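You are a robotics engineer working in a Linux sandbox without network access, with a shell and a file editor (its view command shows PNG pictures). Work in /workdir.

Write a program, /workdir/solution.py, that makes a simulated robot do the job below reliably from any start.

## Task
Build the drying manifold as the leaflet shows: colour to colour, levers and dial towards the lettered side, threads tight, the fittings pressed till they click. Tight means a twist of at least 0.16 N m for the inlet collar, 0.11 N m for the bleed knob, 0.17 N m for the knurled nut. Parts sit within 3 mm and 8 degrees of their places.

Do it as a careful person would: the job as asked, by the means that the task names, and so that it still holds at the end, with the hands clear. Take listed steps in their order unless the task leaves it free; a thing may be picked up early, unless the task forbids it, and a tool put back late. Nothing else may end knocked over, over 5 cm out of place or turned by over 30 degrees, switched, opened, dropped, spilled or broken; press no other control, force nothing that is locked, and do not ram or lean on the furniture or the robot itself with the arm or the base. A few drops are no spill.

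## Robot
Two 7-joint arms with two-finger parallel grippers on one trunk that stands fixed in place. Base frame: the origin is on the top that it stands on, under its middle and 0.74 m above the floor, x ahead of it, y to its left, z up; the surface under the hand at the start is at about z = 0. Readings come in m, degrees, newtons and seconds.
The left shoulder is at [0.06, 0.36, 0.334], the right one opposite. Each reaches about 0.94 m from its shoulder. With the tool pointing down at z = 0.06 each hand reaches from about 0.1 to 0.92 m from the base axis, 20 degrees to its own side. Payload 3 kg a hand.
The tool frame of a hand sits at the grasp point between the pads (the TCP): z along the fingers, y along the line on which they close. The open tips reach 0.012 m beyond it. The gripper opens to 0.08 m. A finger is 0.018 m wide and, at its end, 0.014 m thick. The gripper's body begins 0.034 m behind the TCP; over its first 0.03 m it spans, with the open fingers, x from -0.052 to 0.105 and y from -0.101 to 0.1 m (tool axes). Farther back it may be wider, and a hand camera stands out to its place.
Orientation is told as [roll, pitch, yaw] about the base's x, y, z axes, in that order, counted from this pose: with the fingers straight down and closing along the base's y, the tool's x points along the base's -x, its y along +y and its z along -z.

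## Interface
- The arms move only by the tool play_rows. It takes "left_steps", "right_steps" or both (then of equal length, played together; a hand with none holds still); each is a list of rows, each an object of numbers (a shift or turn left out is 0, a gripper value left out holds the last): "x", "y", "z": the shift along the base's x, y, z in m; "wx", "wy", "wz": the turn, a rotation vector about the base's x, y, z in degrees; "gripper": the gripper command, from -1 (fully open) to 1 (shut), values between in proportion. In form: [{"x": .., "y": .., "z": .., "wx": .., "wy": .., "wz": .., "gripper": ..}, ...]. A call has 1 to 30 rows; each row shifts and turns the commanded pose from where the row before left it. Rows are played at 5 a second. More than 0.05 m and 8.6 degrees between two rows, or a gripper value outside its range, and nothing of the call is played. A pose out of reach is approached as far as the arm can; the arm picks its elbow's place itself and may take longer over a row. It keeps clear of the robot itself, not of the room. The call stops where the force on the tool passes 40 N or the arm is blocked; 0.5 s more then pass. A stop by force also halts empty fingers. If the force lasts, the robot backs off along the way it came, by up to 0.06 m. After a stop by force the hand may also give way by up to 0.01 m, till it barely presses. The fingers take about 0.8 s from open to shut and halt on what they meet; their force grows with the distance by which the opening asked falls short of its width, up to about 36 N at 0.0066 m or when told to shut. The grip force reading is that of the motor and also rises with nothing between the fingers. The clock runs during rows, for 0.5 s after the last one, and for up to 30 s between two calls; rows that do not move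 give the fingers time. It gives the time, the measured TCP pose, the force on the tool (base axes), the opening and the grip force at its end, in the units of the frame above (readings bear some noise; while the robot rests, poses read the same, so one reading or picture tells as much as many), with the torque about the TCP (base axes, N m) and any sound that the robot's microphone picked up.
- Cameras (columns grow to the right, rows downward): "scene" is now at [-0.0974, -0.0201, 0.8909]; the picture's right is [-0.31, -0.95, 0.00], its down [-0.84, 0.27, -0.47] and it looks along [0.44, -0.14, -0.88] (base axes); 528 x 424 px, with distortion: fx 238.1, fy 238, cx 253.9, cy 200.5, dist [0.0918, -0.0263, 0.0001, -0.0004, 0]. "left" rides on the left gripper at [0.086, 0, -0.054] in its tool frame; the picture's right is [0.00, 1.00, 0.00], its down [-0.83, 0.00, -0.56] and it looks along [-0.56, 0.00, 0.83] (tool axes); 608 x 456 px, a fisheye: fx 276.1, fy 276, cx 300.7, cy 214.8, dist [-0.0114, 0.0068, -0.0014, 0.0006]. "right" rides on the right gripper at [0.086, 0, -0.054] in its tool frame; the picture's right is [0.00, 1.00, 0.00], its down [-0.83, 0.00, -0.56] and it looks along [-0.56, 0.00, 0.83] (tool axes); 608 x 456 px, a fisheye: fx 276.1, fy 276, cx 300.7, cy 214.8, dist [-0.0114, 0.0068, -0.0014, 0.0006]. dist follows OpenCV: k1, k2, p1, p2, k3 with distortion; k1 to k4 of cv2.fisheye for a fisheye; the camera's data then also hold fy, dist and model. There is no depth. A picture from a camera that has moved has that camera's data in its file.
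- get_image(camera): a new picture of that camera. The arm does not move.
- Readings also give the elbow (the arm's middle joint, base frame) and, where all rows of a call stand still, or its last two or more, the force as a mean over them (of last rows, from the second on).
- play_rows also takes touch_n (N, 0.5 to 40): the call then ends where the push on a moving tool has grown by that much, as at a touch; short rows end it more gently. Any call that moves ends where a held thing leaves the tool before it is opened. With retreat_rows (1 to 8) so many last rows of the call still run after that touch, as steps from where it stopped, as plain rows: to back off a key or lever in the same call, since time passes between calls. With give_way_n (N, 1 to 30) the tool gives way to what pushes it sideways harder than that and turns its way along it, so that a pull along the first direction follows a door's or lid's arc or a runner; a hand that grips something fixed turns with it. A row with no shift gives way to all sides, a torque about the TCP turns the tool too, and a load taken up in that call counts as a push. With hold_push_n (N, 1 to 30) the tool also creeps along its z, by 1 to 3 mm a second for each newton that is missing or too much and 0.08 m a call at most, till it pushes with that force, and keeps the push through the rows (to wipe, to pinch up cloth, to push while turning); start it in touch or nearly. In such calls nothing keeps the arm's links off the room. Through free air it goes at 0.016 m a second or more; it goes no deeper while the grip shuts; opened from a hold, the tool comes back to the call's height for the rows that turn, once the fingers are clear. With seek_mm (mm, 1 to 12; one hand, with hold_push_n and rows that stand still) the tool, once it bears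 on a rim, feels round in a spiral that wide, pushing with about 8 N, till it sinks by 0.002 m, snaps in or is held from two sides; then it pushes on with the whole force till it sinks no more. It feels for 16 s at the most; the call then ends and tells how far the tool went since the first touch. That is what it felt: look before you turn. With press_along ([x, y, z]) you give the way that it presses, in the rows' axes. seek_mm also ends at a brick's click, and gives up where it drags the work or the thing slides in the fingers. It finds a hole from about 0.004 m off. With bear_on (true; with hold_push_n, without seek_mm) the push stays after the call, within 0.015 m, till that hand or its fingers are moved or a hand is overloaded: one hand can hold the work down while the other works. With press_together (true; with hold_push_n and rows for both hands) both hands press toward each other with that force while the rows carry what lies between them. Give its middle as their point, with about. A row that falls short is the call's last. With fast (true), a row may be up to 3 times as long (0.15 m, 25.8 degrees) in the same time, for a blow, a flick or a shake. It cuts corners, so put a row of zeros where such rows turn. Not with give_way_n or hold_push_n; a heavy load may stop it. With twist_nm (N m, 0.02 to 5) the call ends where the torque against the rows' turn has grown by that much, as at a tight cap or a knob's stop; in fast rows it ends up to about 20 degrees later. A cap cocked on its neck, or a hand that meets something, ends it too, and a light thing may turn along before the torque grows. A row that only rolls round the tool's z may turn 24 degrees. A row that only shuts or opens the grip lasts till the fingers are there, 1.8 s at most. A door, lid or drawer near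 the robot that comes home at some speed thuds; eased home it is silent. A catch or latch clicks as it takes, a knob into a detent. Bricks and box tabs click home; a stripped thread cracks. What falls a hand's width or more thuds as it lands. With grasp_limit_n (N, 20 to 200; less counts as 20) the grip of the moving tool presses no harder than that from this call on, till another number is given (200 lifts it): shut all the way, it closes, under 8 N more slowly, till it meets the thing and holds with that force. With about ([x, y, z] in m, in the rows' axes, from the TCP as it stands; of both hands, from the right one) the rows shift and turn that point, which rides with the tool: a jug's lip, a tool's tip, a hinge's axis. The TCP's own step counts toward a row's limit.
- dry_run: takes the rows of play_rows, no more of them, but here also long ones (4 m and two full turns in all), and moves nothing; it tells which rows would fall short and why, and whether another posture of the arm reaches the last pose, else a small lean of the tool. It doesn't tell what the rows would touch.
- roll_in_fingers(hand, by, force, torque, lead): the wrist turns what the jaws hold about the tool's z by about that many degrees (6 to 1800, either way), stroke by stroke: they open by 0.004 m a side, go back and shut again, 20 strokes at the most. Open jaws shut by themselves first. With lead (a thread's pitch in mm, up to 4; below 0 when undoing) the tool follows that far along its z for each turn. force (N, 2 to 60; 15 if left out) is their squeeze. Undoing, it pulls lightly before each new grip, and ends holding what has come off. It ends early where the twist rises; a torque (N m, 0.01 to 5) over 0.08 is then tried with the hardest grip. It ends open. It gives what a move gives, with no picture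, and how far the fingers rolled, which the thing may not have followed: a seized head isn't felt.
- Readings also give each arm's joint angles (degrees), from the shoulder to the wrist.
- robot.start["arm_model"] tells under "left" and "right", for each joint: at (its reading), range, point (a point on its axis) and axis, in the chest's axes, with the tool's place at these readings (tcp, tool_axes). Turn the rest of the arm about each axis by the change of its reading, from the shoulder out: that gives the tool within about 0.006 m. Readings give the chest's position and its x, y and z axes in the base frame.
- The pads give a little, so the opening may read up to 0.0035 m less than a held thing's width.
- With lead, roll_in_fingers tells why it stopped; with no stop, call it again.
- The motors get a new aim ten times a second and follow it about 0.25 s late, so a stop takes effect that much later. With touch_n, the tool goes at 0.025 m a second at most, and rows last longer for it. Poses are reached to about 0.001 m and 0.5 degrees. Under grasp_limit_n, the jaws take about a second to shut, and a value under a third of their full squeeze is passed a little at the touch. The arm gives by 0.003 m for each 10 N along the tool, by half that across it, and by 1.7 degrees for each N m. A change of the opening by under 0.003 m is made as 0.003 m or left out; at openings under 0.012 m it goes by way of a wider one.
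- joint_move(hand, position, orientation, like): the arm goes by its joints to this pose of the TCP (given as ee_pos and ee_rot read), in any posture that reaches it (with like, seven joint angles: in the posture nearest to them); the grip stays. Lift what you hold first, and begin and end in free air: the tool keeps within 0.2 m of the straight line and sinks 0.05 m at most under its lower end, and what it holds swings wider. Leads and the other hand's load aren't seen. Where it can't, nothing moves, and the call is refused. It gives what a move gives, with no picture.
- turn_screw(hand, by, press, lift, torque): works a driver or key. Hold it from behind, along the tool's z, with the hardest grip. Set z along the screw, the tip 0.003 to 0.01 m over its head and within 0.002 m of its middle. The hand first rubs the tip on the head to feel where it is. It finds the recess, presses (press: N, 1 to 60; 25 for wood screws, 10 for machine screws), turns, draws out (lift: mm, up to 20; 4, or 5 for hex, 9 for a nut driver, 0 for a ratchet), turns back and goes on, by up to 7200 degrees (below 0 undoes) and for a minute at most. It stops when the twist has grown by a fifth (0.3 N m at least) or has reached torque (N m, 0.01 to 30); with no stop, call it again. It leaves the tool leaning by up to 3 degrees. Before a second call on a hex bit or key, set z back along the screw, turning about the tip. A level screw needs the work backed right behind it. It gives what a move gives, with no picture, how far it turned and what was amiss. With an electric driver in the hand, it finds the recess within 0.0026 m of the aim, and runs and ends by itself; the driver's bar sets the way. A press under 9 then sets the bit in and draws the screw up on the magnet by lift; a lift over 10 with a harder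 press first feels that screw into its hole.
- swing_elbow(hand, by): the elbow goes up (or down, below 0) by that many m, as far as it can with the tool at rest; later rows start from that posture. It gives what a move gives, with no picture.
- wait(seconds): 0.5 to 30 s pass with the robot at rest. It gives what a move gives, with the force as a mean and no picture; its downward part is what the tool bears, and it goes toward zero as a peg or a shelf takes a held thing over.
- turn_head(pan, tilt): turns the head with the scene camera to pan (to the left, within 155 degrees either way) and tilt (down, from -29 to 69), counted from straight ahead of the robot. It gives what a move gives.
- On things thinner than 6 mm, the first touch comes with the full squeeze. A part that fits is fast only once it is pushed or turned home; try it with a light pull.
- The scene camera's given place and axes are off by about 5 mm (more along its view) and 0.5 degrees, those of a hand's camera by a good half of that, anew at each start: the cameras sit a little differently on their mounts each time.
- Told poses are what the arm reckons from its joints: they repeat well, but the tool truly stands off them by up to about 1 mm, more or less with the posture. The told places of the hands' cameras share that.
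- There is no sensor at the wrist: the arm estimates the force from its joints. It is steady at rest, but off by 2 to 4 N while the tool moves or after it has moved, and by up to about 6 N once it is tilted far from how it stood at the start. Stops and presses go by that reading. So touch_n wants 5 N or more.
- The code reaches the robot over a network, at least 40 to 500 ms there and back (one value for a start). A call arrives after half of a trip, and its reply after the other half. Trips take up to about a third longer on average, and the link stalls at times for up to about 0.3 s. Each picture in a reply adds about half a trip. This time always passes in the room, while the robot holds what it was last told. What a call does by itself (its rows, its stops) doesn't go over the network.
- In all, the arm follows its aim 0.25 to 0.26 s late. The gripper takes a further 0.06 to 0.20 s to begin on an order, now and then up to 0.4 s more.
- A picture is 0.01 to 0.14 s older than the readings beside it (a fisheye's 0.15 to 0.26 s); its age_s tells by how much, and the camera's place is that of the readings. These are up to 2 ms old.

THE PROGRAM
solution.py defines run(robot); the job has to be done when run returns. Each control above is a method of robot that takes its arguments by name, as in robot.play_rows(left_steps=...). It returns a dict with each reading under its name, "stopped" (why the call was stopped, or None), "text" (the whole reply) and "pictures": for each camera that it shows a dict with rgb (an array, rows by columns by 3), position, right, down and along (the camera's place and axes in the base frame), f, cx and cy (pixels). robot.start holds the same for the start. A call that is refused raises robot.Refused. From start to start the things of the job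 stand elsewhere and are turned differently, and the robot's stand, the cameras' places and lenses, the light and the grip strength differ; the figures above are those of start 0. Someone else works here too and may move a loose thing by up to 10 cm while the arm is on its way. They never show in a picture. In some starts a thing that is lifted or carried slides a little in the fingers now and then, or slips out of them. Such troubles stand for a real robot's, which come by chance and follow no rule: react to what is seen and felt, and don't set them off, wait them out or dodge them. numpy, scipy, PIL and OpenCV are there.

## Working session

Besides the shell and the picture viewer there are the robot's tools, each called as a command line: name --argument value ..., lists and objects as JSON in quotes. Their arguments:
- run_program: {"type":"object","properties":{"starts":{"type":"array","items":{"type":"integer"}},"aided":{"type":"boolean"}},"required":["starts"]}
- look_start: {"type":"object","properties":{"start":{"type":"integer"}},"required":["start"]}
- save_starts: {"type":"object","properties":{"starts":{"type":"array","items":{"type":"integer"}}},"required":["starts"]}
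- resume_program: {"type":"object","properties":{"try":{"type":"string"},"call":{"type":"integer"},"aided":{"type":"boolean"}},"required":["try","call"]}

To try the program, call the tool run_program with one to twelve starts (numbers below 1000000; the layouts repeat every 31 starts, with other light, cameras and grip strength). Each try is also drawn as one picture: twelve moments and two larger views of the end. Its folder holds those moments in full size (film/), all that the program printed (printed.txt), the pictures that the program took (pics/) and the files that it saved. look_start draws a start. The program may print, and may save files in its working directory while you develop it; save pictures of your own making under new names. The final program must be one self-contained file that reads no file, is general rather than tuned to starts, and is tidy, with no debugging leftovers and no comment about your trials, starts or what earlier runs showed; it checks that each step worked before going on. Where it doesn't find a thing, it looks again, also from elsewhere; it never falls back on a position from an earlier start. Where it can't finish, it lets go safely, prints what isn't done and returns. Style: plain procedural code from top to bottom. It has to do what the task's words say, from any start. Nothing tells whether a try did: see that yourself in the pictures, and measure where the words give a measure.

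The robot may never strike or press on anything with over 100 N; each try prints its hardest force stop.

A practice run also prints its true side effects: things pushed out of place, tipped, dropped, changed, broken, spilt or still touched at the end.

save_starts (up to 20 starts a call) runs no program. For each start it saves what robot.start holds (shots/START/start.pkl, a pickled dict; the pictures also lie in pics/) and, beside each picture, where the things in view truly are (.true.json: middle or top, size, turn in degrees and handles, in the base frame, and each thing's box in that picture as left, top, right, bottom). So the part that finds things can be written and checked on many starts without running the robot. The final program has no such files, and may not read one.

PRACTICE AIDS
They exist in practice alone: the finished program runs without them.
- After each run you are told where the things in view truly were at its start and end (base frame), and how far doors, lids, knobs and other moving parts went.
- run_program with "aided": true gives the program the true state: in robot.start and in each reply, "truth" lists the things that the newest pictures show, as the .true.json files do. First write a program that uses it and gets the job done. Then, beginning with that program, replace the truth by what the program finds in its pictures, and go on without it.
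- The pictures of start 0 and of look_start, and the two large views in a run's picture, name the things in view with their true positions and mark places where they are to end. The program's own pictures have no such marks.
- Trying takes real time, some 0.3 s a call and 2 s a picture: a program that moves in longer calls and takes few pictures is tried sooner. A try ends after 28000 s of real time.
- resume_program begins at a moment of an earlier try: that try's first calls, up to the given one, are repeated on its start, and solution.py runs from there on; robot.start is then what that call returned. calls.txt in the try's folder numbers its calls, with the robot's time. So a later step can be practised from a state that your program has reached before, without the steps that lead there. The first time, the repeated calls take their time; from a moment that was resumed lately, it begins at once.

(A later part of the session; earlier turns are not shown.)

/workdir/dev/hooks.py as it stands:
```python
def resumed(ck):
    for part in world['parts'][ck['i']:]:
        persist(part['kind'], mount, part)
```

```bash
cd /workdir; cat dev/parts/60_plan.py
```

```text
# ---------------------------------------------------------------- choosing grips

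# How each part is taken near its top and near its foot: the level (mm) that the fingers may reach, and its width there.
GRIPS = {'filter': ((27, 36), (21, 36)), 'collar': ((35, 34), (21, 56)), 'eye': ((40, 16), (34, 38)),
         'nut': ((10, 25), (5.5, 16)), 'knob': ((14, 26), (10, 7)), 'gauge': ((43, 18), (22, 14)),
         'stopper': ((18.5, 20), (11, 11.6)), 'valve': ((30, 20), (11, 11.6)), 'tail': ((28, 12), (21, 17))}
PUSH = 0.035
PAD = np.array([(x, 0, z) for x in (-9, 9) for z in (-6, 12)]) * MM
FLATS = {'valve': [AHEAD], 'gauge': [SIDEWAYS, -SIDEWAYS], 'eye': [SIDEWAYS, -SIDEWAYS]}
SPINS = {'valve': [0], 'gauge': [0], 'eye': [0, 180], 'nut': [90, -90]}


def grip_at(kind, end, rotation):
    """A grip near the top or the foot of a part, with the tool turned like this in the part's frame."""
    limit, across = np.array(GRIPS[family(kind)][end == 'foot']) * MM
    reach = apply(rotation, PAD)[:, 2]
    lever_hidden = family(kind) == 'valve' and end == 'top' and rotation[0, 0] < 0
    return dict(end=end, width=across, risk=3 * lever_hidden,
                pose=raised(rotation, limit - (reach.max() if end == 'foot' else reach.min())))


def upright(part):
    return abs(part['pose'][2, 2]) > 0.7


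def square_grips(part):
    """The grips from above that lie flat against a part."""
    shape, up = SHAPES[part['kind']], part['pose'][2, :3]
    rolls = range(0, 360, 15) if upright(part) else (heading(up), heading(up) + 180)
    if part['kind'] in ('eye', 'gauge'):
        rolls = range(0, 360, 90)
    turns = [turn(UP, roll) @ turn(SIDEWAYS, lean) @ FINGERS_DOWN for roll in rolls for lean in range(-180, 180, 15)]
    grips = [grip_at(part['kind'], end, each) for each in turns if each[:3, 2] @ up < -0.66 for end in ('top', 'foot')]
    return [grip for grip in grips if abs(clearance(placed(hand_shape(grip['width']), grip['pose']), shape)) < 0.8 * MM]


def pinches(part):
    """Grips across a lying part at any angle; it may turn in them, so they serve only to move it.

    Aslant, they are safe only near the part's middle."""
    middle = apply(part['pose'], SHAPES[part['kind']][0]['corners'].mean(axis=0))
    grid = level_grid(middle, 0.07, 0.07, MM)
    footprint = grid[heights(body(part), grid) > 0]
    grips = []
    for yaw, offset in itertools.product(range(0, 360, 15), (0, 4, -4, 9, -9, 16, -16)):
        axes = tool_down(middle, yaw) @ shift(AHEAD * offset * MM)
        points = apply(inverse(axes), footprint)
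        between = points[abs(points[:, 0]) < 10 * MM, 1]
        if len(between) > 80 and np.ptp(between) < 0.071:
            slant = abs(axes[:3, 1] @ part['pose'][:3, 2])
            risk = 3 + abs(offset) * (0.1 + 0.5 * slant) + 1.5 * (0.7 < slant < 0.95)
            centred = inverse(part['pose']) @ axes @ shift(SIDEWAYS * (between.min() + between.max()) / 2)
            grips += [dict(end='any', width=np.ptp(between) + MM, risk=risk, pose=centred @ turn(SIDEWAYS, lean))
                      for lean in range(-45, 46, 15)]
    return grips


def room_at(pose, opening, solid):
    """The room round the open hand at this pose and on its way there; below 0 where it would touch something."""
    shape = hand_shape(opening)
    if clearance(placed(shape, pose), solid) < 0.7 * MM:
        return -1
    return min(clearance(placed(shape, each), solid) for each in (raised(pose, 8 * MM), backed(pose, 0.025), backed(pose, 0.05)))


def fitted(grip, part, solid):
    """The grip clear of the ground, opened as wide and set as deep as there is room for; or None."""
    pose, shape = part['pose'] @ grip['pose'], body(part)
    if clearance(placed(hand_shape(grip['width'] + 5 * MM), raised(pose, 8 * MM)), solid) < 0:
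        return None
    for slack, shallower in np.array([(14, 0), (9, 0), (9, 3), (5, 0), (5, 3), (9, 8.5)]) * MM:
        opening = min(grip['width'] + slack, 0.08)
        tips = apply(pose, corners_of(hand_shape(opening)[:2]))
        lift = max(0, (heights(supports(), tips) + 1.5 * MM - tips[:, 2]).max()) + shallower
        goal = raised(pose, lift)
        deep = lift < 8.6 * MM and (shallower < 4 * MM or corners_of(shape)[:, 2].max() - tips[:, 2].min() > 0.017 and upright(part))
        room = room_at(goal, opening, solid) if deep else -1
        if room > min(3 * MM, slack / 4) and clearance(placed(hand_shape(opening), goal), shape) > 1.5 * MM:
            cost = (22 - min(room / MM, 8) - (slack - shallower) / MM) / 3
            return dict(grip, pose=inverse(part['pose']) @ goal, opening=opening, cost=cost)
    return None


def takings(part, grips, solid):
    """Those of these grips with which a hand can take a part where it rests, the best first."""
    solid = near(solid, centre(part), 0.25) + TABLE
    strains = {hand: strain(hand, centre(part)) for hand in HANDS}
    queue = sorted((grip['risk'] + angle_between(grip['pose'][:3, 2], -part['pose'][2, :3]) / 12, index, '', grip)
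                   for index, grip in enumerate(grips))
    while queue:
        cost, index, hand, grip = heapq.heappop(queue)
        if hand:
            if route(hand, backed(part['pose'] @ grip['pose'], 0.05), [part['pose'] @ grip['pose']]):
                yield hand, grip
            continue
        grip = fitted(grip, part, solid)
        for hand in HANDS if grip else ():
            goal = part['pose'] @ grip['pose']
            total = cost + grip['cost'] + sum(1 + 4 * (other == hand and apart(goal, pose)[1] < 25)
                                              for other, pose in part['tried'] if apart(goal, pose)[0] < 0.025)
            rank = total + 8 * (strains[hand] - min(strains.values())) + (1 + goal[0, 0]) / 4
            if total < 15 and strains[hand] < 0.42:
                heapq.heappush(queue, (rank, index, hand, dict(grip, cost=total)))


def any_taking(part, solid):
    """The best hand and grip with which to move a part at all, or None."""
    return next(takings(part, square_grips(part) + ([] if upright(part) else pinches(part)), solid), None)


def neighbours(part, within):
    """The loose parts round this one; first those that are near and tall."""
    loose = [other for other in world['parts'] if other is not part and other['pose'] is not None and not other['seater']]
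    return sorted((other for other in loose if length(centre(other) - centre(part)) < within),
                  key=lambda other: length(centre(other) - centre(part)) - 2 * centre(other)[2])[:4]


def in_the_way(part):
    """The loose parts that keep the hands from this one."""
    others = neighbours(part, 0.14)
    for count in range(1, len(others) + 1):
        taking = any_taking(part, surroundings(part, *others[:count]))
        if taking:
            goal = part['pose'] @ taking[1]['pose']
            return [other for other in others[:count] if room_at(goal, taking[1]['opening'], body(other)) < 3 * MM]
    return []


def pushes(part, solid):
    """The steps in which a part can slide, each with how near it stays to what stands round it."""
    shape = body(part)
    axis, grid = np.array([each['corners'].mean(axis=0) for each in shape]), level_grid(centre(part), 0.12, 0.12, 4 * MM)
    above = heights(solid, grid) - corners_of(shape)[:, 2].min()
    walls, tall = grid[above > 4 * MM][:, :2], np.minimum(above[above > 4 * MM], 0.1)
    for way in range(0, 360, 15):
        steps = [turn(UP, way)[:3, 0] * PUSH * share for share in (0.25, 0.5, 0.75, 1)]
        steps = list(itertools.takewhile(lambda step: clearance(placed(shape, shift(0.7 * step + 4 * MM * UP)), fixtures()) > -MM, steps))
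        room = [(length((axis + step)[:, None, :2] - walls) - 0.4 * tall).min(initial=0.06) for step in [0] + steps]
        if len(steps) > 1 and room[-1] > room[0] + MM:
            yield -np.mean(room[1:]) / MM, way, length(steps[-1])


def pushing(part):
    """The hand, its pose beside a part and the step with which it pushes the part farthest into the open; or None."""
    shape, solid = body(part), near(surroundings(part), centre(part), 0.25) + TABLE
    corners = np.vstack([corners_of(shape), shape[0]['corners'].mean(axis=0)])
    options = sorted((cost + abs(slant) / 8 + abs(aside) / 4 + abs(lean) / 8, way, far, slant, aside, roll, lean)
                     for (cost, way, far), slant, aside, roll, lean in itertools.product(
                         pushes(part, solid), (0, 15, -15, 30, -30), (0, 8, -8, 16, -16), range(0, 360, 90), (0, 20, -20)))
    for _, way, far, slant, aside, roll, lean in options:
        step, toward = turn(UP, way)[:3, 0] * far, turn(UP, way + slant)
        start = tool_down(corners[-1] + toward[:3, 1] * aside * MM, way + slant + roll, lean)
        tips = apply(start, corners_of(FINGERS)[corners_of(FINGERS)[:, 2] > 0])
        own, fingers = (apply(inverse(toward), points) for points in (corners, tips))
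        beside = np.maximum(fingers[:, 1].min() - own[:, 1], own[:, 1] - fingers[:, 1].max())
        if beside[-1] > 0:
            continue
        back = toward[:3, 0] * (own[beside <= 0, 0].min() - fingers[:, 0].max() - 3.5 * MM)
        floor = heights(supports(), np.vstack([tips + back + step * by for by in (0, 0.5, 1)])).max() + 1.5 * MM
        start = shift(back + UP * (floor - tips[:, 2].min())) @ start
        if (floor < corners[-1, 2] + 3 * MM and room_at(start, 0, solid + shape) > MM
                and all(clearance(placed(hand_shape(0), shift(step * by) @ start), solid) > MM for by in (0.5, 1))):
            for hand in sorted(HANDS, key=lambda hand: strain(hand, corners[-1])):
                tried = any(other == hand and apart(start, pose)[0] < 8 * MM for other, pose in part['tried'])
                if not tried and route(hand, backed(start, 0.05), [start, shift(step) @ start]):
                    return hand, start, step
    return None


def way_out(part):
    """The part to move first so as to free this one, with the push for it if it is not to be taken."""
    if any_taking(part, surroundings(part)):
        return part, None
    for other in in_the_way(part) + neighbours(part, 0.06):
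        if any_taking(other, surroundings(other)):
            return other, None
    racked = upright(part) and on_rack(heights(supports(), centre(part)[None])[0])
    stroke = None if racked else pushing(part)
    if stroke:
        return part, stroke
    for other in neighbours(part, 0.14):
        if any_taking(other, surroundings(other)):
            return other, None
    raise Setback('no hand can get at it')


def squared(kind, hold):
    """The pose in the hand of a part that is held by its top: midway between the fingers and with its flats against them."""
    x = hold[:3, 0] if family(kind) == 'valve' else SIDEWAYS * np.sign(hold[1, 0]) if kind in FLATS else AHEAD
    return frame(hold[:3, 3] * (1, 0, 1), hold[:3, 2] * (1, 0, 1), x)


def seating(hand, part, hold):
    """The best turn about its seat for a part held like this, or None."""
    solid = near(surroundings(part), seat_of(part)[:3, 3], 0.25)
    opening = (GRIPS[family(part['kind'])][0][1] + 9) * MM
    half = THREADS[part['kind']][1] if part['kind'] in THREADS else 10
    options = []
    for spin in SPINS.get(family(part['kind']), range(-180, 180, 15)):
        goal = seat_of(part) @ turn(UP, spin) @ inverse(squared(part['kind'], hold))
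        room = room_at(goal, opening, solid)
        if room > MM:
            options.append((goal[0, 0] - min(room / MM, 10), spin, goal))
    return next((spin for _, spin, goal in sorted(options, key=lambda option: option[0])
                 if route(hand, raised(goal, 0.06), [goal @ turn(UP, by * half) for by in (0, 0.5, 1, 0, -0.5, -1)])), None)


def meeting(giver, part, hold):
    """The giving hand's pose and the other hand's grip for handing a part over, or None."""
    kind, gives = part['kind'], inverse(hold)
    solid = surroundings(part) + TABLE
    takes = [grip_at(kind, 'top', frame(0 * UP, -UP, x)) for x in FLATS.get(family(kind), [gives[:3, 1], -gives[:3, 1]])]
    takes = [grip for grip in takes if seating(OTHER[giver], part, inverse(grip['pose'])) is not None and clearance(
        placed(hand_shape(grip['width'] + 0.012), grip['pose']), placed(hand_shape(GRIPS[family(kind)][1][1] * MM), gives)) > MM]
    pair = frame(gives[:3, 3], gives[:3, 2] + UP, gives[:3, 2] - UP + 0.01 * gives[:3, 0])
    facing = frame(0 * UP, SIDEWAYS * (1 if giver == 'right' else -1), -UP)
    for roll, yaw, ahead, grip in itertools.product((0, 20, -20, 45, -45, 90, -90, 135, -135, 180), (0, 25, -25), (0.38, 0.46), takes):
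        pose = shift([ahead, 0, 0.22]) @ turn(UP, yaw) @ turn(SIDEWAYS, roll) @ facing @ inverse(pair)
        give, take = pose @ gives, pose @ grip['pose']
        hands = placed(hand_shape(0.04), give) + placed(hand_shape(0.04), take)
        if (max(give[2, 2], take[2, 2]) < 0.1 and clearance(hands, solid) > 0.02 and route(giver, give, [backed(give, 0.06)])
                and route(OTHER[giver], backed(take, 0.12), [take])):
            return give, grip
    return None


def straight(grip):
    return grip['end'] == 'top' and grip['pose'][2, 2] < -0.999


def by_foot(grip):
    return grip['end'] == 'foot' and grip['pose'][2, 2] > -0.01 and grip['pose'][2, 0] < 0.01


def plan(part):
    """The hand and grip with which a part gets to its seat, straight or by way of the other hand; or None."""
    grips = square_grips(part)
    for hand, grip in itertools.islice(takings(part, filter(straight, grips), surroundings(part)), 8):
        if seating(hand, part, inverse(grip['pose'])) is not None:
            return hand, grip
    for hand, grip in itertools.islice(takings(part, filter(by_foot, grips), surroundings(part)), 8):
        if meeting(hand, part, inverse(grip['pose'])):
            return hand, grip
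    return None


def in_its_turn(part, pose, question):
    """The answer to a question about a part at this pose, once the parts before it are mounted."""
    poses = [other['pose'] for other in world['parts']]
    for other in itertools.takewhile(lambda other: other is not part, world['parts']):
        other['pose'] = seat_of(other)
    part['pose'] = pose
    answer = question(part)
    for other, before in zip(world['parts'], poses):
        other['pose'] = before
    return answer


def easy_to_take(part):
    taking = any_taking(part, surroundings(part))
    return taking is not None and taking[1]['cost'] < 7


def free_spots(part):
    """Level places within both arms' reach, the roomiest first."""
    grid = level_grid(np.array([0.36, 0, 0]), 0.2, 0.3, 5 * MM)
    grid[..., 2] = heights(surroundings(part), grid)
    flat = cv2.morphologyEx(np.float32(grid[..., 2]), cv2.MORPH_GRADIENT, np.ones((3, 3))) < MM
    room = 5 * MM * cv2.distanceTransform(np.uint8(flat & (grid[..., 2] < BOARD_TOP + MM)), cv2.DIST_L2, 5)
    worth = (np.minimum(room, 0.045) - 0.15 * length(grid - (0.26, 0, 0)) + 0.05) * (room > 0.02)
    for hand in HANDS:
        worth *= length(grid[..., :2] - arms[hand]['points'][0][:2]) > 0.29
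    spots = []
    for index in np.argsort(-worth.ravel())[:(worth > 0).sum()]:
        spot = grid.reshape(-1, 3)[index]
        if len(spots) < 20 and all(length(spot - other) > 0.035 for other in spots):
            spots.append(spot)
    return spots


def laydown(hand, part):
    """Where this hand can put its part down, lying as it did, so that it is easy to take again; at worst its old place."""
    shape, hold, solid = SHAPES[part['kind']], part['hold'], surroundings(part) + TABLE
    opening = min(np.ptp(apply(hold, corners_of(shape))[:, 1]) + 8 * MM, 0.08)
    options = []
    for spot, yaw in itertools.product(free_spots(part), (0, 90, -90, 180, 45, -45, 135, -135)):
        pose = resting(shape, turn(UP, yaw) @ shift(-part['rested'][:3, 3]) @ part['rested'], spot)
        goal = pose @ inverse(hold)
        goal = raised(goal, max(0, spot[2] + 1.5 * MM - apply(goal, corners_of(hand_shape(opening)))[:, 2].min()))
        if (room_at(goal, opening, solid) > 3 * MM and clearance(placed(shape, raised(pose, 0.012)), solid) > 0.01
                and route(hand, raised(goal, 0.04), [goal], True)):
            chosen = in_its_turn(part, pose, plan)
            options.append((chosen[1]['cost'] if chosen else 99, goal))
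            if options[-1][0] < 2 or len(options) == 16:
                break
    return min(options, key=lambda option: option[0], default=(0, part['rested'] @ inverse(hold)))[1]
```

```bash
cd /workdir; cat dev/parts/70_work.py; cat dev/main.py dev/lg.py
```

```text
# ---------------------------------------------------------------- handling

def gripping(hand, across):
    return -4 * MM < width(hand) - across < 2 * MM


def empty(hand):
    return width(hand) < 3 * MM


def carry(hand, goal, onward=()):
    travel(hand, goal, None, onward)
    require(gripping(hand, held_by(hand)['width']), 'it left the fingers')


def take(hand, part, grip):
    """Shuts the fingers on a resting part, after a last look from just above it."""
    shape, pose = SHAPES[part['kind']], part['pose']
    goal = pose @ grip['pose']
    again = any(apart(goal, earlier)[0] < 0.02 for _, earlier in part['tried'])
    part['tried'].append((hand, goal))
    park(OTHER[hand])
    travel(hand, backed(goal, 0.05), grip['opening'], [goal])
    views, screens = [photograph(hand)], near(surroundings(part), centre(part), 0.12)
    seen = refine(shape, pose, views, screens, (2 * MM, 2 * MM, 1e-6, 1e-3, 1e-3, 3), (5, 3, 2))
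    if likeness(shape, seen, views, screens)[0] > 0.2:
        pose, goal = seen, seen @ grip['pose']
    else:
        require(again, 'it is no longer there')
    feel(hand, backed(goal, 0.035))
    require(feel(hand, goal), 'the fingers met something')
    move(hand, [goal], touch_n=6)
    jaws(hand, 0)
    if not (gripping(hand, grip['width']) or grip['end'] == 'any' and 7 * MM < width(hand) < grip['width']):
        if empty(hand):
            world['misses'].append(centre(part))
            part.update(last=centre(part), pose=None, seater=None, rolled=0)
        jaws(hand, grip['opening'])
        raise Setback('the fingers did not close on it')
    hold = inverse(tool(hand)) @ pose
    hold[1, 3] = inverse(grip['pose'])[1, 3]
    part.update(hand=hand, hold=hold, width=grip['width'], last=centre(part), rested=pose, pose=None)


def pick(hand, part, grip):
    take(hand, part, grip)
    move(hand, [raised(tool(hand), 0.04)])
    require(not empty(hand), 'it left the fingers')


def release(part):
    """Opens the fingers a little and draws the hand back."""
    hand = part['hand']
    pose = tool(hand) @ part['hold']
    jaws(hand, min(max(width(hand), part['width'] - MM) + 0.01, 0.08))
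    part.update(hand=None, pose=pose)
    move(hand, [backed(tool(hand), 0.05)])


def put_down(part):
    hand = part['hand']
    goal = laydown(hand, part)
    travel(hand, raised(goal, 0.04), None, [goal])
    require(not empty(hand), 'it left the fingers')
    feel(hand, raised(goal, 5 * MM))
    creep(hand, raised(goal, -MM), 5)
    release(part)


def push(part, hand, start, step):
    """Pushes a part that no grip reaches towards the open, with the side of the shut fingers."""
    part['tried'].append((hand, start))
    park(OTHER[hand])
    travel(hand, backed(start, 0.05), 0, [start, shift(step) @ start])
    feel(hand, backed(start, 0.03))
    require(feel(hand, start), 'the fingers met something')
    feel(hand, shift(step) @ start, 7)
    part['pose'] = shift(0.8 * (tool(hand) - start)[:3, 3]) @ part['pose']
    eased = shift(-0.1 * step) @ tool(hand)
    move(hand, [eased, backed(eased, 0.05)])


def free(part):
    """Moves a part into the open; if no hand gets at it, moves a neighbour away or pushes the part out."""
    first, stroke = way_out(part)
    if stroke:
        push(part, *stroke)
        return
    if first is not part:
        locate(first)
    taking = any_taking(first, surroundings(first))
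    require(taking, 'no hand can get at it')
    pick(taking[0], first, taking[1])
    put_down(first)


def regard(part, views, give):
    """Corrects the pose of a part in the fingers, which can slide and turn only between their faces."""
    shape, at = SHAPES[part['kind']], tool(part['hand'])
    hands = [each for hand in HANDS for each in placed(hand_shape(width(hand)), tool(hand))[:2]]
    pose = at @ part['hold']
    axes = frame(pose[:3, 3], pose[:3, 2], cross(at[:3, 1], pose[:3, 2]))
    pose = refine(shape, pose, views, hands, give, (8, 6, 4), axes)
    pose = refine(shape, aimed(shape, pose, views, hands, 45), views, hands, give, (4, 3, 2), axes)
    part['hold'] = inverse(at) @ pose
    return likeness(shape, pose, views, hands)[0]


def hand_over(part):
    """Passes a part that is held by its foot to the other hand, which takes it by its top."""
    giver, taker = part['hand'], OTHER[part['hand']]
    found = meeting(giver, part, part['hold'])
    require(found, 'the hands cannot meet')
    give, grip = found
    carry(giver, give, [backed(give, 0.06)])
    meet = give @ part['hold'] @ grip['pose']
    travel(taker, backed(meet, 0.12), grip['width'] + 0.012, [meet])
    require(move(taker, [backed(meet, 0.05)]), 'the hands cannot meet')
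    seen = regard(part, [photograph(taker), photograph(giver)], (3 * MM, MM, 3 * MM, 1, 6, 10))
    require(seen > 0.22, 'it has turned in the fingers')
    pose = tool(giver) @ part['hold']
    move(taker, [backed(pose @ grip['pose'], 0.03)])
    require(feel(taker, pose @ grip['pose'], 8), 'the hands cannot meet')
    move(taker, [pose @ grip['pose']], touch_n=8)
    hold = inverse(tool(taker)) @ pose
    jaws(taker, 0)
    if not gripping(taker, grip['width']):
        jaws(taker, grip['width'] + 0.012)
        raise Setback('the other hand did not close on it')
    jaws(giver, part['width'] + 0.012)
    part.update(hand=taker, hold=hold, width=grip['width'], rested=shift(part['rested'][:3, 3]))
    move(giver, [backed(tool(giver), 0.06)])
    park(giver)


def fetch(part):
    """Gets a part into a hand, held by its top."""
    for _ in range(6):
        locate(part)
        chosen = plan(part)
        if chosen:
            pick(chosen[0], part, chosen[1])
            if not straight(chosen[1]):
                hand_over(part)
            return
        free(part)
    raise Setback('no hand can get at it')


def prepare(part):
    """Moves a part into the open now if it would be hard to take in its turn."""
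    for _ in range(5):
        if part['pose'] is not None and part['score'] > SURE and in_its_turn(part, part['pose'], easy_to_take):
            return
        locate(part)
        if in_its_turn(part, part['pose'], easy_to_take):
            return
        free(part)


# ---------------------------------------------------------------- mounting

# How far above its seat (mm) each part meets the rim, and how far where it rests once it has gone in.
ENTRIES = {'filter': (24, 0), 'collar': (26, 6), 'eye': (21, 0), 'nut': (17, 8), 'knob': (12, 9)}
PUSH_FIT = (13, 5)
# For each thread: the turn (degrees) that it takes, half a stroke, and the fingertips' level (mm).
THREADS = {'collar': (1100, 60, 42), 'nut': (2200, 33, 11), 'knob': (2200, 60, 15)}


def rise(part):
    """How far the held part's foot is above its seat."""
    return (tool(part['hand']) @ part['hold'])[2, 3] - seat_of(part)[2, 3]


def bear_down(hand, force):
    """Presses along the tool till it sinks no more."""
    for _ in range(4):
        before = tool(hand)[2, 3]
        play(hand, still(5), hold_push_n=force)
        if before - tool(hand)[2, 3] < 3 * MM:
            return


def ease(hand):
    """Takes the load off the tool where it stands, so that it doesn't jerk the part when the fingers open."""
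    play(hand, still(7), hold_push_n=4, give_way_n=4)


def seated_parts(*but):
    return [each for part in world['parts'] if part['seater'] and part['pose'] is not None
            and not any(part is other for other in but) for each in body(part)]


def enter(part):
    """Lowers the held part into its place, feeling for it where it lands on the rim."""
    hand, kind = part['hand'], part['kind']
    rim, rest = np.array(ENTRIES.get(kind, PUSH_FIT)) * MM
    if seating(hand, part, part['hold']) is None:
        park(hand)
    spin = seating(hand, part, part['hold'])
    require(spin is not None, 'its seat is out of reach')
    for reach in (4, 6, 8):
        part['hold'] = squared(kind, part['hold'])
        goal = seat_of(part) @ turn(UP, spin) @ inverse(part['hold'])
        carry(hand, raised(goal, 0.105 - seat_of(part)[2, 3]), [goal])
        views = [photograph(hand)]
        sight_block(views, seated_parts() + placed(SHAPES[kind], tool(hand) @ part['hold']))
        regard(part, views, (0.3 * MM, 0.1 * MM, 0.5 * MM, 0.1, 0.5, 10))
        part['hold'] = squared(kind, part['hold'])
        goal = seat_of(part) @ turn(UP, spin) @ inverse(part['hold'])
        feel(hand, raised(goal, rim + 5 * MM))
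        creep(hand, raised(goal, -2 * MM), 6)
        bear_down(hand, 7)
        if rise(part) > (rim + rest) / 2:
            play(hand, still(10), hold_push_n=8, seek_mm=reach)
        require(gripping(hand, part['width']), 'it left the fingers')
        if rise(part) < (rim + rest) / 2:
            part['seater'] = hand
            return
    raise Setback('it did not go in')


def rolling(angle, step):
    count = int(abs(angle) / step) + 1
    return [{'wz': float(angle / count)} for _ in range(count)]


def wind(part, middle, half, step, **options):
    """Takes a new grip on a threaded part and turns it on, from half degrees before the middle to as many beyond it."""
    hand = part['hand']
    play(hand, [gripper(part['width'] + 8 * MM)] + rolling(half - gap(middle, tool(hand))[1][2], 23) + [gripper(0)])
    require(gripping(hand, part['width']) and apart(tool(hand), middle)[0] < 4 * MM, 'the fingers did not close on it')
    play(hand, rolling(-2 * half, step), **options)
    part['rolled'] += max(half - gap(middle, tool(hand))[1][2], half / 3)


def held_twist(part, middle):
    """The twist with which a threaded part holds against a short, slow stroke, read at rest against the open hand."""
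    hand = part['hand']
    wind(part, middle, 6, 1.01)
    loaded = play(hand, still(4))[hand + '_moment'][2]
    return loaded - play(hand, [gripper(part['width'] + 8 * MM)] + still(3))[hand + '_moment'][2]


def screw(part):
    """Turns a threaded part in strokes that clear its neighbours and tells whether it got tight."""
    hand, (turns, half, level) = part['hand'], THREADS[part['kind']]
    pose = tool(hand) @ part['hold']
    foot = np.r_[pose[:2, 3], seat_of(part)[2, 3]]
    middle = frame(foot + UP * (level + 12) * MM, -UP, tool(hand)[:3, 0])
    jaws(hand, part['width'] + 8 * MM)
    require(feel(hand, middle, 8), 'the fingers met something')
    part['hold'] = inverse(tool(hand)) @ frame(foot, UP, pose[:3, 0])
    twists, last = [0], part['rolled'] + 1.5 * turns
    while sum(twists[-2:]) < 0.26 or len(twists) < 3:
        if part['rolled'] > last:
            return False
        wind(part, middle, half, 23, twist_nm=0.3)
        if part['rolled'] > turns:
            twists.append(held_twist(part, middle))
    return True


def press(part):
    """Presses a fitting till it clicks; if it doesn't, rocks it between the fingers' faces, as it may sit askew."""
    hand = part['hand']
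    for force, rock in ((26, 0), (30, 0), (28, 4), (28, 4), (28, -12), (28, -4)):
        if not state['clicked']:
            pivot = shift(UP * ((inverse(tool(hand)) @ seat_of(part))[2, 3] - 9 * MM))
            rocked = tool(hand) @ pivot @ turn(SIDEWAYS, rock) @ inverse(pivot)
            play(hand, rows_along(tool(hand), [rocked], 0.4 * MM) + still(9), hold_push_n=force, give_way_n=4)
    ease(hand)


def inspect(part, views):
    """Fits the pose of a part in its seat to the views and tells how well they show it there."""
    shape = SHAPES[part['kind']]
    sight_block(views, seated_parts())
    screens = near(surroundings(part), seat_of(part)[:3, 3], 0.12)
    pose = aimed(shape, frame(seat_of(part)[:3, 3], UP, part['pose'][:3, 0]), views, screens, 90)
    levels = np.arange(0, 0.013, MM)[:, None] * UP
    pose = shift(levels[likeness(shape, pose, views, screens, levels).argmax()]) @ pose
    poses = [pose] + [pose @ turn(UP, 180)] * (part['kind'] == 'gauge')
    poses = [refine(shape, each, views, screens, (0.3 * MM, 0.3 * MM, 2 * MM, 0.01, 0.01, 8), (5, 4, 3, 2)) for each in poses]
    part['pose'] = max(poses, key=lambda each: likeness(shape, each, views, screens)[0])
    return likeness(shape, part['pose'], views, screens)[0]


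def askew(part):
    """By how many degrees a lever or the dial misses the lettered side."""
    return heading((inverse(seat_of(part)) @ part['pose'])[:3, 0]) if family(part['kind']) in ('valve', 'gauge') else 0


def regain(part):
    """Takes hold of a part in its seat again: turns a fitting that has clicked the right way, draws out what is loose."""
    inspect(part, look_at(centre(part)))
    hand, error = part['seater'], askew(part)
    grip = grip_at(part['kind'], 'top', frame(0 * UP, -UP, inverse(part['hold'])[:3, 0]))
    take(hand, part, dict(grip, opening=grip['width'] + 9 * MM))
    if state['clicked']:
        play(hand, rolling(-error, 3) + still(2))
    elif not play(hand, [{'z': MM}] * 12, touch_n=6)['stopped']:
        part.update(seater=None, rolled=0)


def mount(part):
    """Puts a part in its place, makes it fast and checks it; called again, it goes on from what it finds."""
    kind = part['kind']
    if part['seater']:
        regain(part)
    else:
        fetch(part)
    if not part['seater']:
        state['clicked'] = False
        enter(part)
    if kind in ENTRIES:
        ease(part['hand'])
    else:
        press(part)
    tight = kind not in THREADS or screw(part)
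    release(part)
    inspect(part, look_at(centre(part)) if kind == 'gauge' else [photograph(part['seater'])])
    require(tight, 'it is not tight')
    require(kind in ENTRIES or state['clicked'], 'it has not clicked')
    require(abs(askew(part)) < 4, 'it does not face the lettered side')
    part.update(pose=frame(seat_of(part)[:3, 3], UP, part['pose'][:3, 0]), mounted=True)


def recover():
    """Lets go of what a hand still holds, where that is safe, and takes the hands away."""
    for hand in HANDS:
        part = held_by(hand)
        if part and part['seater']:
            release(part)
        elif part and empty(hand):
            part.update(hand=None, last=tool(hand)[:3, 3] * (1, 1, 0) + UP * 0.02)
    for hand in sorted(HANDS, key=lambda hand: held_by(hand) is not None):
        if held_by(hand):
            put_down(held_by(hand))
        else:
            move(hand, [backed(tool(hand), 0.05)])
        park(hand)


def persist(name, action, *arguments):
    """Tries a step till it works, a few times at most, and tells whether it did."""
    for attempt in range(7):
        try:
            if attempt > 0:
                recover()
            if attempt == 4:
                survey()
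            action(*arguments)
            return True
        except Exception as trouble:
            print(f'{name}: {trouble}')
    return False


def kit():
    """The parts in the leaflet's order, each with its seat in the block's frame; x points to the lettered side."""
    steps = [('filter', BACK_ROW, BORE, -16), ('collar', BACK_ROW, BORE, 0), ('eye', BACK_ROW, np.mean(STUDS), 0)]
    steps += [('nut', BACK_ROW, y, 4) for y in STUDS]
    steps += [('knob', BACK_ROW, KNOB_HOLE, -12), ('gauge', BACK_ROW, GAUGE_HOLE, -13)]
    steps += [('stopper', PORT_ROW, y, -13) for colour, y in PORTS if colour == 'black']
    steps += [(f'{colour} {name}', PORT_ROW, y, z) for name, z in (('valve', -13), ('tail', 22))
              for colour, y in PORTS if colour != 'black']
    return [dict(kind=kind, seat=shift(np.array(place) * MM) @ turn(UP, 180), pose=None, last=None, hand=None,
                 seater=None, mounted=False, tried=[], rolled=0) for kind, *place in steps]


def run(robot):
    state.update(robot=robot, reading=robot.start, clicked=False)
    read_arms(robot.start)
    world.update(parts=kit(), cloths=[], misses=[])
    if persist('survey', survey):
        for part in world['parts']:
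            if not persist(part['kind'], prepare, part):
                persist('letting go', recover)
        for part in world['parts']:
            if not persist(part['kind'], mount, part):
                break
    persist('letting go', recover)
    missing = [part['kind'] for part in world['parts'] if not part['mounted']]
    print('Not done: ' + ', '.join(missing) if missing else 'The manifold is built.')


# ======== development wrapper
import pickle, time, os, sys
exec(open('/workdir/dev/config.py').read())
np.set_printoptions(suppress=True, linewidth=200, precision=1)
LOG = open('log.txt', 'w', buffering=1); T0 = time.time(); D = dict(n=0, pics=0, truth=[], part=None)
NAMES = {'filter': 'pleated filter', 'collar': 'inlet collar', 'eye': 'hanging eye', 'nut': 'knurled nut', 'knob': 'bleed knob', 'gauge': 'pressure gauge', 'stopper': 'blanking stopper'}
def log(*a): print(*a, file=LOG)
_print = print
def print(*a, **k):
    _print(*a, **k)
    if 'file' not in k:
        log('!!', *a)
        e = sys.exc_info()[1]
        if e is not None and not isinstance(e, Setback):
            import traceback; log(traceback.format_exc())
            if 'Refused' not in type(e).__name__: raise SystemExit
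class Proxy:
    def __init__(s, r): s.r = r; s.start = r.start; s.Refused = r.Refused
    def __getattr__(s, name):
        def call(**k):
            if time.time() - T0 > CAP or os.path.exists('/workdir/dev/STOP'): log('CAP'); raise SystemExit
            r = getattr(s.r, name)(**k); D['n'] += 1
            if name == 'get_image': D['truth'] = r.get('truth', []); D['pics'] += 1
            special = {a: b for a, b in k.items() if a not in ('left_steps', 'right_steps', 'touch_n', 'camera')}
            if name == 'dry_run':
                if 'every row is in reach' not in r: log('   dry_run:', r['text'][:150].replace('\n', ' '))
            elif r.get('stopped') or special or r.get('heard'):
                h = k.get('hand') or ('left' if 'left_steps' in k else 'right')
                extra = {a: b for a, b in r.items() if not a.startswith(('left_', 'right_', 'chest', 'head')) and a not in ('t', 'text', 'pictures', 'truth', 'stops so far') and 'joints allow' not in a and not a.startswith('row ') and b is not None}
                log(f"   #{D['n']} {name} {h[0]} {special or ''} {extra} p{np.array(r[h + '_ee_pos']) * 1000} f{r[h + '_ft_force']} m{r[h + '_moment'][2]} w{r[h + '_width'] * 1000:.1f}")
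            return r
        return call
def versus(part):
    n = NAMES.get(part['kind'], part['kind'].replace('tail', 'hose tail'))
    pose = tool(part['hand']) @ part['hold'] if part['hand'] else part['pose']
    ts = [t for t in D['truth'] if t['name'] == n]
    if pose is None: return f'nopose true {[t["centre"] for t in ts]}'
    c = apply(pose, middle_of(SHAPES[part['kind']])); out = f"at {c * 1000} tilt {angle_between(pose[:3, 2], UP):.0f}"
    if not ts: return out
    t = min(ts, key=lambda t: length(c - t['centre']))
    out += f" err {(c - t['centre']) * 1000} true tilt {t['tilt']}"
    if family(part['kind']) in FLATS and t['tilt'] < 20: out += f" yaw {heading(pose[:3, 0]):.0f} true {(t['yaw'] + 90) % 360 - 180}"
    return out
def wrap(name, before=None, after=None):
    f = globals()[name]
    def g(*a, **k):
        if before: before(*a)
        r = f(*a, **k)
        if after: after(r, *a)
        return r
    globals()[name] = g
def checkpoint(tag, part):
    i = [p is part for p in world['parts']].index(True)
    log(f"== {tag} {i} {part['kind']} call {D['n']} t {state['reading']['t']:.0f} real {time.time() - T0:.0f}")
    pickle.dump(dict(world=world, cameras=cameras, arms=arms, n=D['n'], i=i, tag=tag), open(f"ck_{D['n']}.pkl", 'wb'))
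def dump(tag, part, views, **more):
    keep = ('rgb', 'told', 'pose', 'hand', 'camera', 'model', 'dist', 'f', 'fy', 'cx', 'cy')
    pickle.dump(dict(views=[{k: v[k] for k in keep} for v in views], world=world, cameras=cameras, i=[p is part for p in world['parts']].index(True),
                     reading={k: v for k, v in state['reading'].items() if k not in ('pictures', 'truth')}, truth=D['truth'], **more), open(f"{tag}_{D['pics']:03d}.pkl", 'wb'))
wrap('photograph', None, lambda r, c: D.update(view=r))
wrap('mount', lambda p: checkpoint('mount', p))
wrap('survey', None, lambda r: log('survey', [f"{p['kind']} {p.get('score', 0):.2f}" for p in world['parts'] if p.get('score', 0) < 0.55], f"t {state['reading']['t']:.0f} real {time.time() - T0:.0f}"))
wrap('free', lambda p: checkpoint('free', p))
wrap('confirm', lambda p, v: dump('confirm', p, v), lambda r, p, v: log(f" confirm {p['kind']} pic{D['pics']} n{len(v)} {p.get('score', 0):.2f}", versus(p)))
wrap('take', lambda h, p, g: log(f" take {p['kind']} {h} {g['end']} w{g['width'] * 1000:.0f} o{g['opening'] * 1000:.0f} cost {g.get('cost', 0):.1f} lean {angle_between((p['pose'] @ g['pose'])[:3, 2], -UP):.0f}"),
     lambda r, h, p, g: log(f"  taken pic{D['pics']} w{width(h) * 1000:.1f}"))
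wrap('push', lambda p, h, s, st: log(f" push {p['kind']} {h} {s[:3, 3] * 1000} step {st * 1000} lean {angle_between(s[:3, 2], -UP):.0f}"))
wrap('regard', lambda p, v, g: (dump('regard', p, v), log('  regard before', versus(p))), lambda r, p, v, g: log(f"  regard after pic{D['pics']} {r:.2f}", versus(p)))
wrap('hand_over', None, lambda r, p: log(f"  handed w{width(p['hand']) * 1000:.1f}"))
wrap('enter', None, lambda r, p: log(f"  entered rise {rise(p) * 1000:.1f}"))
wrap('screw', None, lambda r, p: log(f"  screwed {r} rolled {p['rolled']:.0f}"))
wrap('held_twist', None, lambda r, p, m: log(f"  twist {r:.2f} at {p['rolled']:.0f}"))
wrap('release', lambda p: log(f"  release rise {rise(p) * 1000:.1f}"))
wrap('inspect', None, lambda r, p, v: (dump('inspect', p, v), log(f"  inspect pic{D['pics']} {r:.2f} rise {(p['pose'] - seat_of(p))[2, 3] * 1000:.1f}", versus(p))))
wrap('put_down', lambda p: log(f"  put down {p['kind']} w{width(p['hand']) * 1000:.1f}"))
wrap('regain', lambda p: log(f" regain {p['kind']} askew {askew(p):.1f} clicked {state['clicked']}"))
wrap('sight_block', None, lambda r, v, s: log('  block', world['block'][:2, 3] * 1000, f"{heading(world['block'][:3, 0]):.1f}", [(t['centre'], t['yaw']) for t in D['truth'] if t['name'] == 'manifold block']))
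exec(open('/workdir/dev/hooks.py').read())
_run = run
def run(robot):
    robot = Proxy(robot)
    try:
        if RESUME:
            state['clicked'] = False; ck = pickle.load(open(RESUME, 'rb')); world.update(ck['world']); cameras.update(ck['cameras']); arms.update(ck['arms'])
            state.update(robot=robot, reading=robot.wait(seconds=0.5)); D['n'] = ck['n'] + 1
            resumed(ck)
        else:
            _run(robot)
    finally:
        log(f"cpu {time.process_time():.0f}")
        log(f"== end call {D['n']} t {state['reading']['t']:.0f} real {time.time() - T0:.0f}")
import sys,re
out=[];dr=0;tw=[]
full='-t' in sys.argv
for l in open(f'/workdir/runs/{sys.argv[1]}/log.txt' if '/' not in sys.argv[1] else sys.argv[1]):
    l=l.rstrip()
    if 'dry_run' in l: dr+=1; continue
    if 'twist_nm' in l and not full:
        m=re.search(r'p\[ *(\S+) +(\S+) +(\S+) *\].* w(\S+)',l); s=re.search(r'row (\d+) \([^)]*\): the (\w+)',l)
        tw.append(f"{float(m[3]):.0f}"+(f"{s[2][0].upper()}{s[1]}" if s else '')+('!w0' if float(m[4])<2 else '')); continue
    if tw: out.append('   tw '+' '.join(tw)); tw=[]
    if dr>3: out.append(f'   ({dr} dry)')
    dr=0
    if l.startswith('  block') and '-b' not in sys.argv: continue
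    if 'regard before' in l and '-b' not in sys.argv: continue
    l=re.sub(r",? ?\"(left|right) joints allow a turn about the tool's z of\": (\[[^\]]*\]|'[^']*'|\"[^\"]*\")",'',l)
    l=re.sub(r"; the commanded pose[^'\"]*(row's line[^'\"]*)?",'',l)
    l=l.replace("the force on the tool changed by as much as was asked","touch").replace("it sank and bears again, or is held from two sides","sank").replace("stopped in row","row").replace("'stopped': ","").replace('play_rows','').replace(" hand)",")")
    l=re.sub(r"'s line, as far along as the tool got",'',l); l=re.sub(r", 'row \d+ \((left|right)\)': [\"'][^\"']*[\"']",'',l); l=re.sub(r", 'stops so far': '[^']*'",'',l)
    l=l.replace("the force on the tool passed its limit at 40 N (the readings are from after the stop)","40N").replace(" (left)","").replace(" (right)","").replace("'hold_push_n': ","hp").replace("'seek_mm': ","seek").replace("{}","").replace(" tool went since the first touch","").replace("true tilt","tt")
    l=re.sub(r"[{}'\"]","",l); l=re.sub(r" +"," ",l).replace("[ ","[").replace(" ]","]"); l=re.sub(r" m-?\d\.\d+ w"," w",l) if not full else l
    out.append(l)
print('\n'.join(out))
```

```bash
cd /workdir; cp -r dev/parts dev/parts_ctx8; ls runs | tail -14; python dev/lg.py 024_start74 -t | awk '/== mount 3/,/== mount 5/' | cut -c1-170 | awk 'NR<40 || /twist -?[0-9]|!!|==|screwed|release|regain|take/' | head -120
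```

```text
022_start9
023_start17
024_start4
024_start68
024_start73
024_start74
024_start75
024_start76
024_start77
024_start78
024_start79
024_start81
024_start82
024_start84
== mount 3 nut call 232 t 481 real 902
 confirm nut pic46 n2 0.77 at [247.4 -23.8 18.6] tilt 0 err [-0.6 -0.8 -0.4] tt 0
 take nut left top w25 o39 cost 0.0 lean 0
 taken pic47 w24.1
 regard after pic48 0.73 at [433.2 -130.1 114.2] tilt 0 err [0.2 -0.1 0.2] tt 0
 #255 l row 7: touch p[434.6 -130.7 90.9] f[-0.8, 0.4, -1.3] m0.13 w24.1
 #256 l hp7 p[434. -130.5 83.9] f[-3.4, 3.9, 5.8] m-0.09 w24.1
 #257 l hp7 p[434. -130.5 83.9] f[-3.5, 3.9, 5.7] m-0.11 w24.1
 entered rise 8.0
 #258 l hp4, give_way_n: 4 p[434. -130.5 83.9] f[-2.8, 3.0, 3.5] m-0.09 w24.1
 #262 l twist_nm: 0.3 p[434. -130.3 76.5] f[0.9, 0.3, -1.0] m-0.14 w24.4
 #264 l twist_nm: 0.3 p[434. -130.5 76.4] f[-1.9, 3.7, -1.6] m-0.07 w24.4
 #266 l twist_nm: 0.3 p[433.8 -130.8 76.5] f[-4.3, -0.1, 0.9] m0.04 w24.1
 #268 l twist_nm: 0.3 p[433.8 -130.7 76.] f[-4.2, 1.7, -1.5] m-0.05 w23.7
 #270 l twist_nm: 0.3 p[434.1 -130.2 76.1] f[-1.9, 1.7, -0.8] m-0.08 w24.1
 #272 l twist_nm: 0.3 p[434. -130.4 76.3] f[-1.0, -0.6, -0.7] m0.0 w24.4
 #274 l twist_nm: 0.3 p[433.3 -131.3 75.7] f[-3.5, -0.8, -1.5] m-0.05 w24.4
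 #276 l twist_nm: 0.3 p[433.8 -130.6 75.5] f[0.6, 1.9, 0.4] m-0.03 w23.7
 #278 l twist_nm: 0.3 p[433.5 -130.8 75.9] f[-3.4, 2.3, -0.7] m-0.09 w23.7
 #280 l twist_nm: 0.3 p[433.6 -130.8 76.1] f[-3.0, 2.3, 0.0] m-0.13 w24.1
 #282 l twist_nm: 0.3 p[433.5 -131.1 76.5] f[-2.8, 2.2, -0.2] m0.03 w24.4
 #284 l twist_nm: 0.3 p[433.4 -130.7 76.3] f[-3.8, 3.9, 0.3] m-0.02 w24.1
 #286 l twist_nm: 0.3 p[433.3 -131.3 76.5] f[-5.5, 2.9, 1.4] m-0.05 w23.7
 #288 l twist_nm: 0.3 p[433.8 -130.9 76.3] f[-0.7, 0.1, -1.3] m-0.02 w23.7
 #290 l twist_nm: 0.3 p[433.7 -131. 76.4] f[-3.3, 2.2, 0.9] m-0.21 w24.1
 #292 l twist_nm: 0.3 p[433.5 -130.9 75.5] f[-2.3, 2.6, -0.4] m-0.02 w24.4
 #294 l twist_nm: 0.3 p[433.8 -130.8 75.7] f[-2.2, 3.4, -1.4] m0.01 w24.4
 #296 l twist_nm: 0.3 p[433.4 -131. 76.3] f[-4.7, 0.5, -0.3] m0.1 w24.1
 #298 l twist_nm: 0.3 p[433.8 -130.5 75.7] f[-0.9, 0.0, 2.1] m-0.07 w23.7
 #300 l twist_nm: 0.3 p[433.7 -131. 76.4] f[-3.5, 4.4, -0.3] m-0.08 w24.1
 #302 l twist_nm: 0.3 p[433.4 -130.8 76.3] f[-1.2, 0.7, 0.8] m-0.12 w24.1
 #304 l twist_nm: 0.3 p[433.5 -131. 75.8] f[-3.6, 1.7, 1.1] m0.0 w24.4
 #306 l twist_nm: 0.3 p[433.7 -130.9 75.9] f[-2.5, 3.5, 1.4] m-0.04 w23.7
 #308 l twist_nm: 0.3 p[433.6 -130.9 76.4] f[-1.4, 2.0, -1.6] m-0.07 w23.7
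 #310 l twist_nm: 0.3 p[433.6 -131. 76.] f[-5.4, 3.7, -0.7] m0.01 w24.1
 #312 l twist_nm: 0.3 p[433.8 -130.7 76.1] f[-1.2, 0.8, -1.9] m-0.11 w24.1
 #314 l twist_nm: 0.3 p[433.9 -130.5 76.] f[-0.3, -0.5, -0.4] m-0.07 w24.1
 #316 l twist_nm: 0.3 p[433.7 -130.7 76.2] f[-1.6, -0.6, -1.3] m-0.17 w23.7
 #318 l twist_nm: 0.3 p[433.8 -130.7 75.8] f[0.3, -0.1, 0.2] m-0.01 w23.7
 twist -0.01 at 2266
 twist 0.10 at 2344
 twist 0.03 at 2422
 twist 0.07 at 2500
 twist 0.08 at 2559
 twist 0.05 at 2637
 twist 0.08 at 2666
 twist 0.01 at 2744
 twist -0.12 at 2822
 twist -0.09 at 2900
 twist 0.02 at 2936
 twist 0.05 at 3014
 twist -0.08 at 3046
 twist -0.13 at 3124
 twist -0.05 at 3155
 twist -0.02 at 3233
 twist -0.13 at 3291
 twist -0.09 at 3369
 screwed False rolled 3369
 release rise 1.8
!! nut: it is not tight
== mount 3 nut call 443 t 889 real 1362
 regain nut askew 0.0 clicked False
 take nut left top w25 o34 cost 0.0 lean 0
 taken pic52 w23.7
 twist 0.29 at 3446
 twist 0.23 at 3504
 screwed True rolled 3504
 release rise -0.7
== mount 4 nut call 477 t 952 real 1412
== free 4 nut call 485 t 963 real 1421
 take nut left top w25 o39 cost 1.2 lean 15
!! nut: out of reach
== mount 4 nut call 491 t 985 real 1434
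== free 4 nut call 502 t 1000 real 1448
 take nut left top w25 o39 cost 2.3 lean 15
 taken pic58 w23.7
 release rise -44.0
 take nut right top w25 o39 cost 0.0 lean 0
 taken pic61 w24.1
 twist 0.11 at 2240
 twist 0.12 at 2266
 twist 0.12 at 2344
 twist 0.10 at 2402
 twist 0.09 at 2433
 twist 0.16 at 2456
 twist 0.02 at 2534
 twist 0.04 at 2566
 twist -0.09 at 2595
 twist -0.08 at 2673
 twist -0.03 at 2751
 twist -0.07 at 2812
 twist -0.10 at 2889
 twist 0.01 at 2925
 twist -0.13 at 3002
 twist -0.02 at 3032
 twist -0.01 at 3064
 twist -0.01 at 3142
!! nut: the fingers did not close on it
 release rise -1.4
== mount 4 nut call 734 t 1460 real 1878
 regain nut askew 0.0 clicked False
 take nut right top w25 o34 cost 0.0 lean 0
 taken pic65 w24.1
 twist 0.22 at 3182
!! nut: the fingers did not close on it
 release rise 0.0
== mount 4 nut call 767 t 1516 real 1922
 regain nut askew 0.0 clicked False
!! nut: the block is not where it was
== mount 4 nut call 811 t 1596 real 1991
 regain nut askew 0.0 clicked False
 take nut right top w25 o34 cost 0.0 lean 0
 taken pic87 w24.1
!! nut: the fingers did not close on it
 release rise -0.2
== mount 4 nut call 839 t 1664 real 2030
 regain nut askew 0.0 clicked False
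!! nut: the block is not where it was
== mount 4 nut call 849 t 1682 real 2039
 regain nut askew 0.0 clicked False
```

```bash
cd /workdir; python dev/lg.py 024_start74 -t | awk '/== mount 3/,/== mount 4/' | cut -c1-170 | awk 'NR>=40' | head -100
```

```text
 #320 l twist_nm: 0.3 p[433.6 -130.8 76.] f[-3.0, 3.7, 1.0] m-0.1 w24.1
 #322 l twist_nm: 0.3 p[433.3 -130.9 75.7] f[-2.5, 0.6, -1.6] m-0.11 w24.1
 #324 l twist_nm: 0.3 p[433.7 -131.1 76.4] f[-4.1, 1.6, -0.8] m0.05 w24.1
 #326 l twist_nm: 0.3 row 3: the torque grew by the amount asked p[433.6 -130.9 76.1] f[-1.3, -1.2, -0.8] m0.06 w23.7
 #328 l twist_nm: 0.3 row 2: the torque grew by the amount asked p[433.8 -130.5 76.4] f[2.1, 0.1, -0.5] m-0.17 w23.7
 #330 l twist_nm: 0.3 p[433.7 -130.7 76.5] f[-1.7, 2.4, 1.8] m-0.2 w23.7
 twist -0.01 at 2266
 #336 l twist_nm: 0.3 p[433.9 -130.3 76.8] f[-1.9, 1.7, 1.4] m0.02 w23.7
 twist 0.10 at 2344
 #342 l twist_nm: 0.3 p[434. -130.8 76.7] f[2.6, -1.2, 1.1] m-0.01 w23.7
 twist 0.03 at 2422
 #348 l twist_nm: 0.3 p[433.8 -130.5 76.6] f[-1.8, 0.9, -0.5] m0.13 w23.7
 twist 0.07 at 2500
 #354 l twist_nm: 0.3 row 3: the torque grew by the amount asked p[434.2 -131. 77.] f[1.6, -2.7, -1.5] m-0.01 w24.1
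 twist 0.08 at 2559
 #360 l twist_nm: 0.3 p[433.8 -130.5 77.1] f[-0.5, -0.8, 0.1] m-0.05 w24.1
 twist 0.05 at 2637
 #366 l twist_nm: 0.3 row 3: the torque grew by the amount asked p[434.4 -130.7 77.] f[-1.6, 1.3, 1.8] m-0.12 w24.1
 twist 0.08 at 2666
 #372 l twist_nm: 0.3 p[433.8 -130.7 77.3] f[-1.2, 0.3, -0.2] m-0.15 w24.1
 twist 0.01 at 2744
 #378 l twist_nm: 0.3 p[433.9 -130.4 77.2] f[-0.7, -1.2, 0.5] m0.06 w24.1
 twist -0.12 at 2822
 #384 l twist_nm: 0.3 p[433.9 -130.6 77.2] f[-0.6, 0.1, -0.1] m0.0 w24.1
 twist -0.09 at 2900
 #390 l twist_nm: 0.3 row 3: the torque grew by the amount asked p[434.2 -130.7 77.] f[0.1, -0.5, -0.2] m0.05 w24.4
 twist 0.02 at 2936
 #396 l twist_nm: 0.3 p[433. -131. 76.7] f[-3.4, 0.3, -0.8] m0.1 w24.1
 twist 0.05 at 3014
 #402 l twist_nm: 0.3 row 3: the torque grew by the amount asked p[434.2 -130.5 77.2] f[-0.7, 0.0, -1.0] m-0.06 w24.1
 twist -0.08 at 3046
 #408 l twist_nm: 0.3 p[434. -129.9 77.9] f[-2.1, 1.6, 3.1] m-0.09 w24.1
 twist -0.13 at 3124
 #414 l twist_nm: 0.3 row 2: the torque grew by the amount asked p[434.4 -130.3 77.8] f[0.9, 1.5, -0.4] m0.01 w24.1
 twist -0.05 at 3155
 #420 l twist_nm: 0.3 p[433.7 -130.4 78.2] f[-2.3, -0.2, -0.5] m0.02 w24.1
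 twist -0.02 at 3233
 #426 l twist_nm: 0.3 row 3: the torque grew by the amount asked p[434.1 -130.7 78.] f[-1.0, -1.0, -0.5] m0.03 w23.7
 twist -0.13 at 3291
 #432 l twist_nm: 0.3 p[433.8 -130.4 78.] f[0.0, -1.7, -1.8] m-0.03 w24.1
 twist -0.09 at 3369
 screwed False rolled 3369
 release rise 1.8
 inspect pic49 0.79 rise 0.7 at [434.1 -129.8 63.2] tilt 0 err [-0.9 0.2 -0.8] tt 0
!! nut: it is not tight
== mount 3 nut call 443 t 889 real 1362
 regain nut askew 0.0 clicked False
 inspect pic51 0.90 rise 1.1 at [435.2 -130.3 63.6] tilt 0 err [0.2 -0.3 -0.4] tt 0
 take nut left top w25 o34 cost 0.0 lean 0
 taken pic52 w23.7
 #459 l row 4: touch p[434.4 -130.2 76.] f[-0.8, -0.5, 1.8] m0.0 w23.7
 #460 l hp4, give_way_n: 4 p[434.4 -130.2 76.] f[-1.5, -0.2, 3.7] m0.02 w23.7
 #464 l twist_nm: 0.3 p[434.6 -129.3 76.1] f[0.8, 0.3, 0.6] m0.02 w23.7
 twist 0.29 at 3446
 #470 l twist_nm: 0.3 row 3: the torque grew by the amount asked p[434. -129.7 75.5] f[-0.8, -0.7, 0.6] m-0.13 w24.1
 twist 0.23 at 3504
 screwed True rolled 3504
 release rise -0.7
 inspect pic53 0.81 rise 0.7 at [434.2 -129.7 63.2] tilt 0 err [0.2 -0.7 -0.8] tt 0
== mount 4 nut call 477 t 952 real 1412
```

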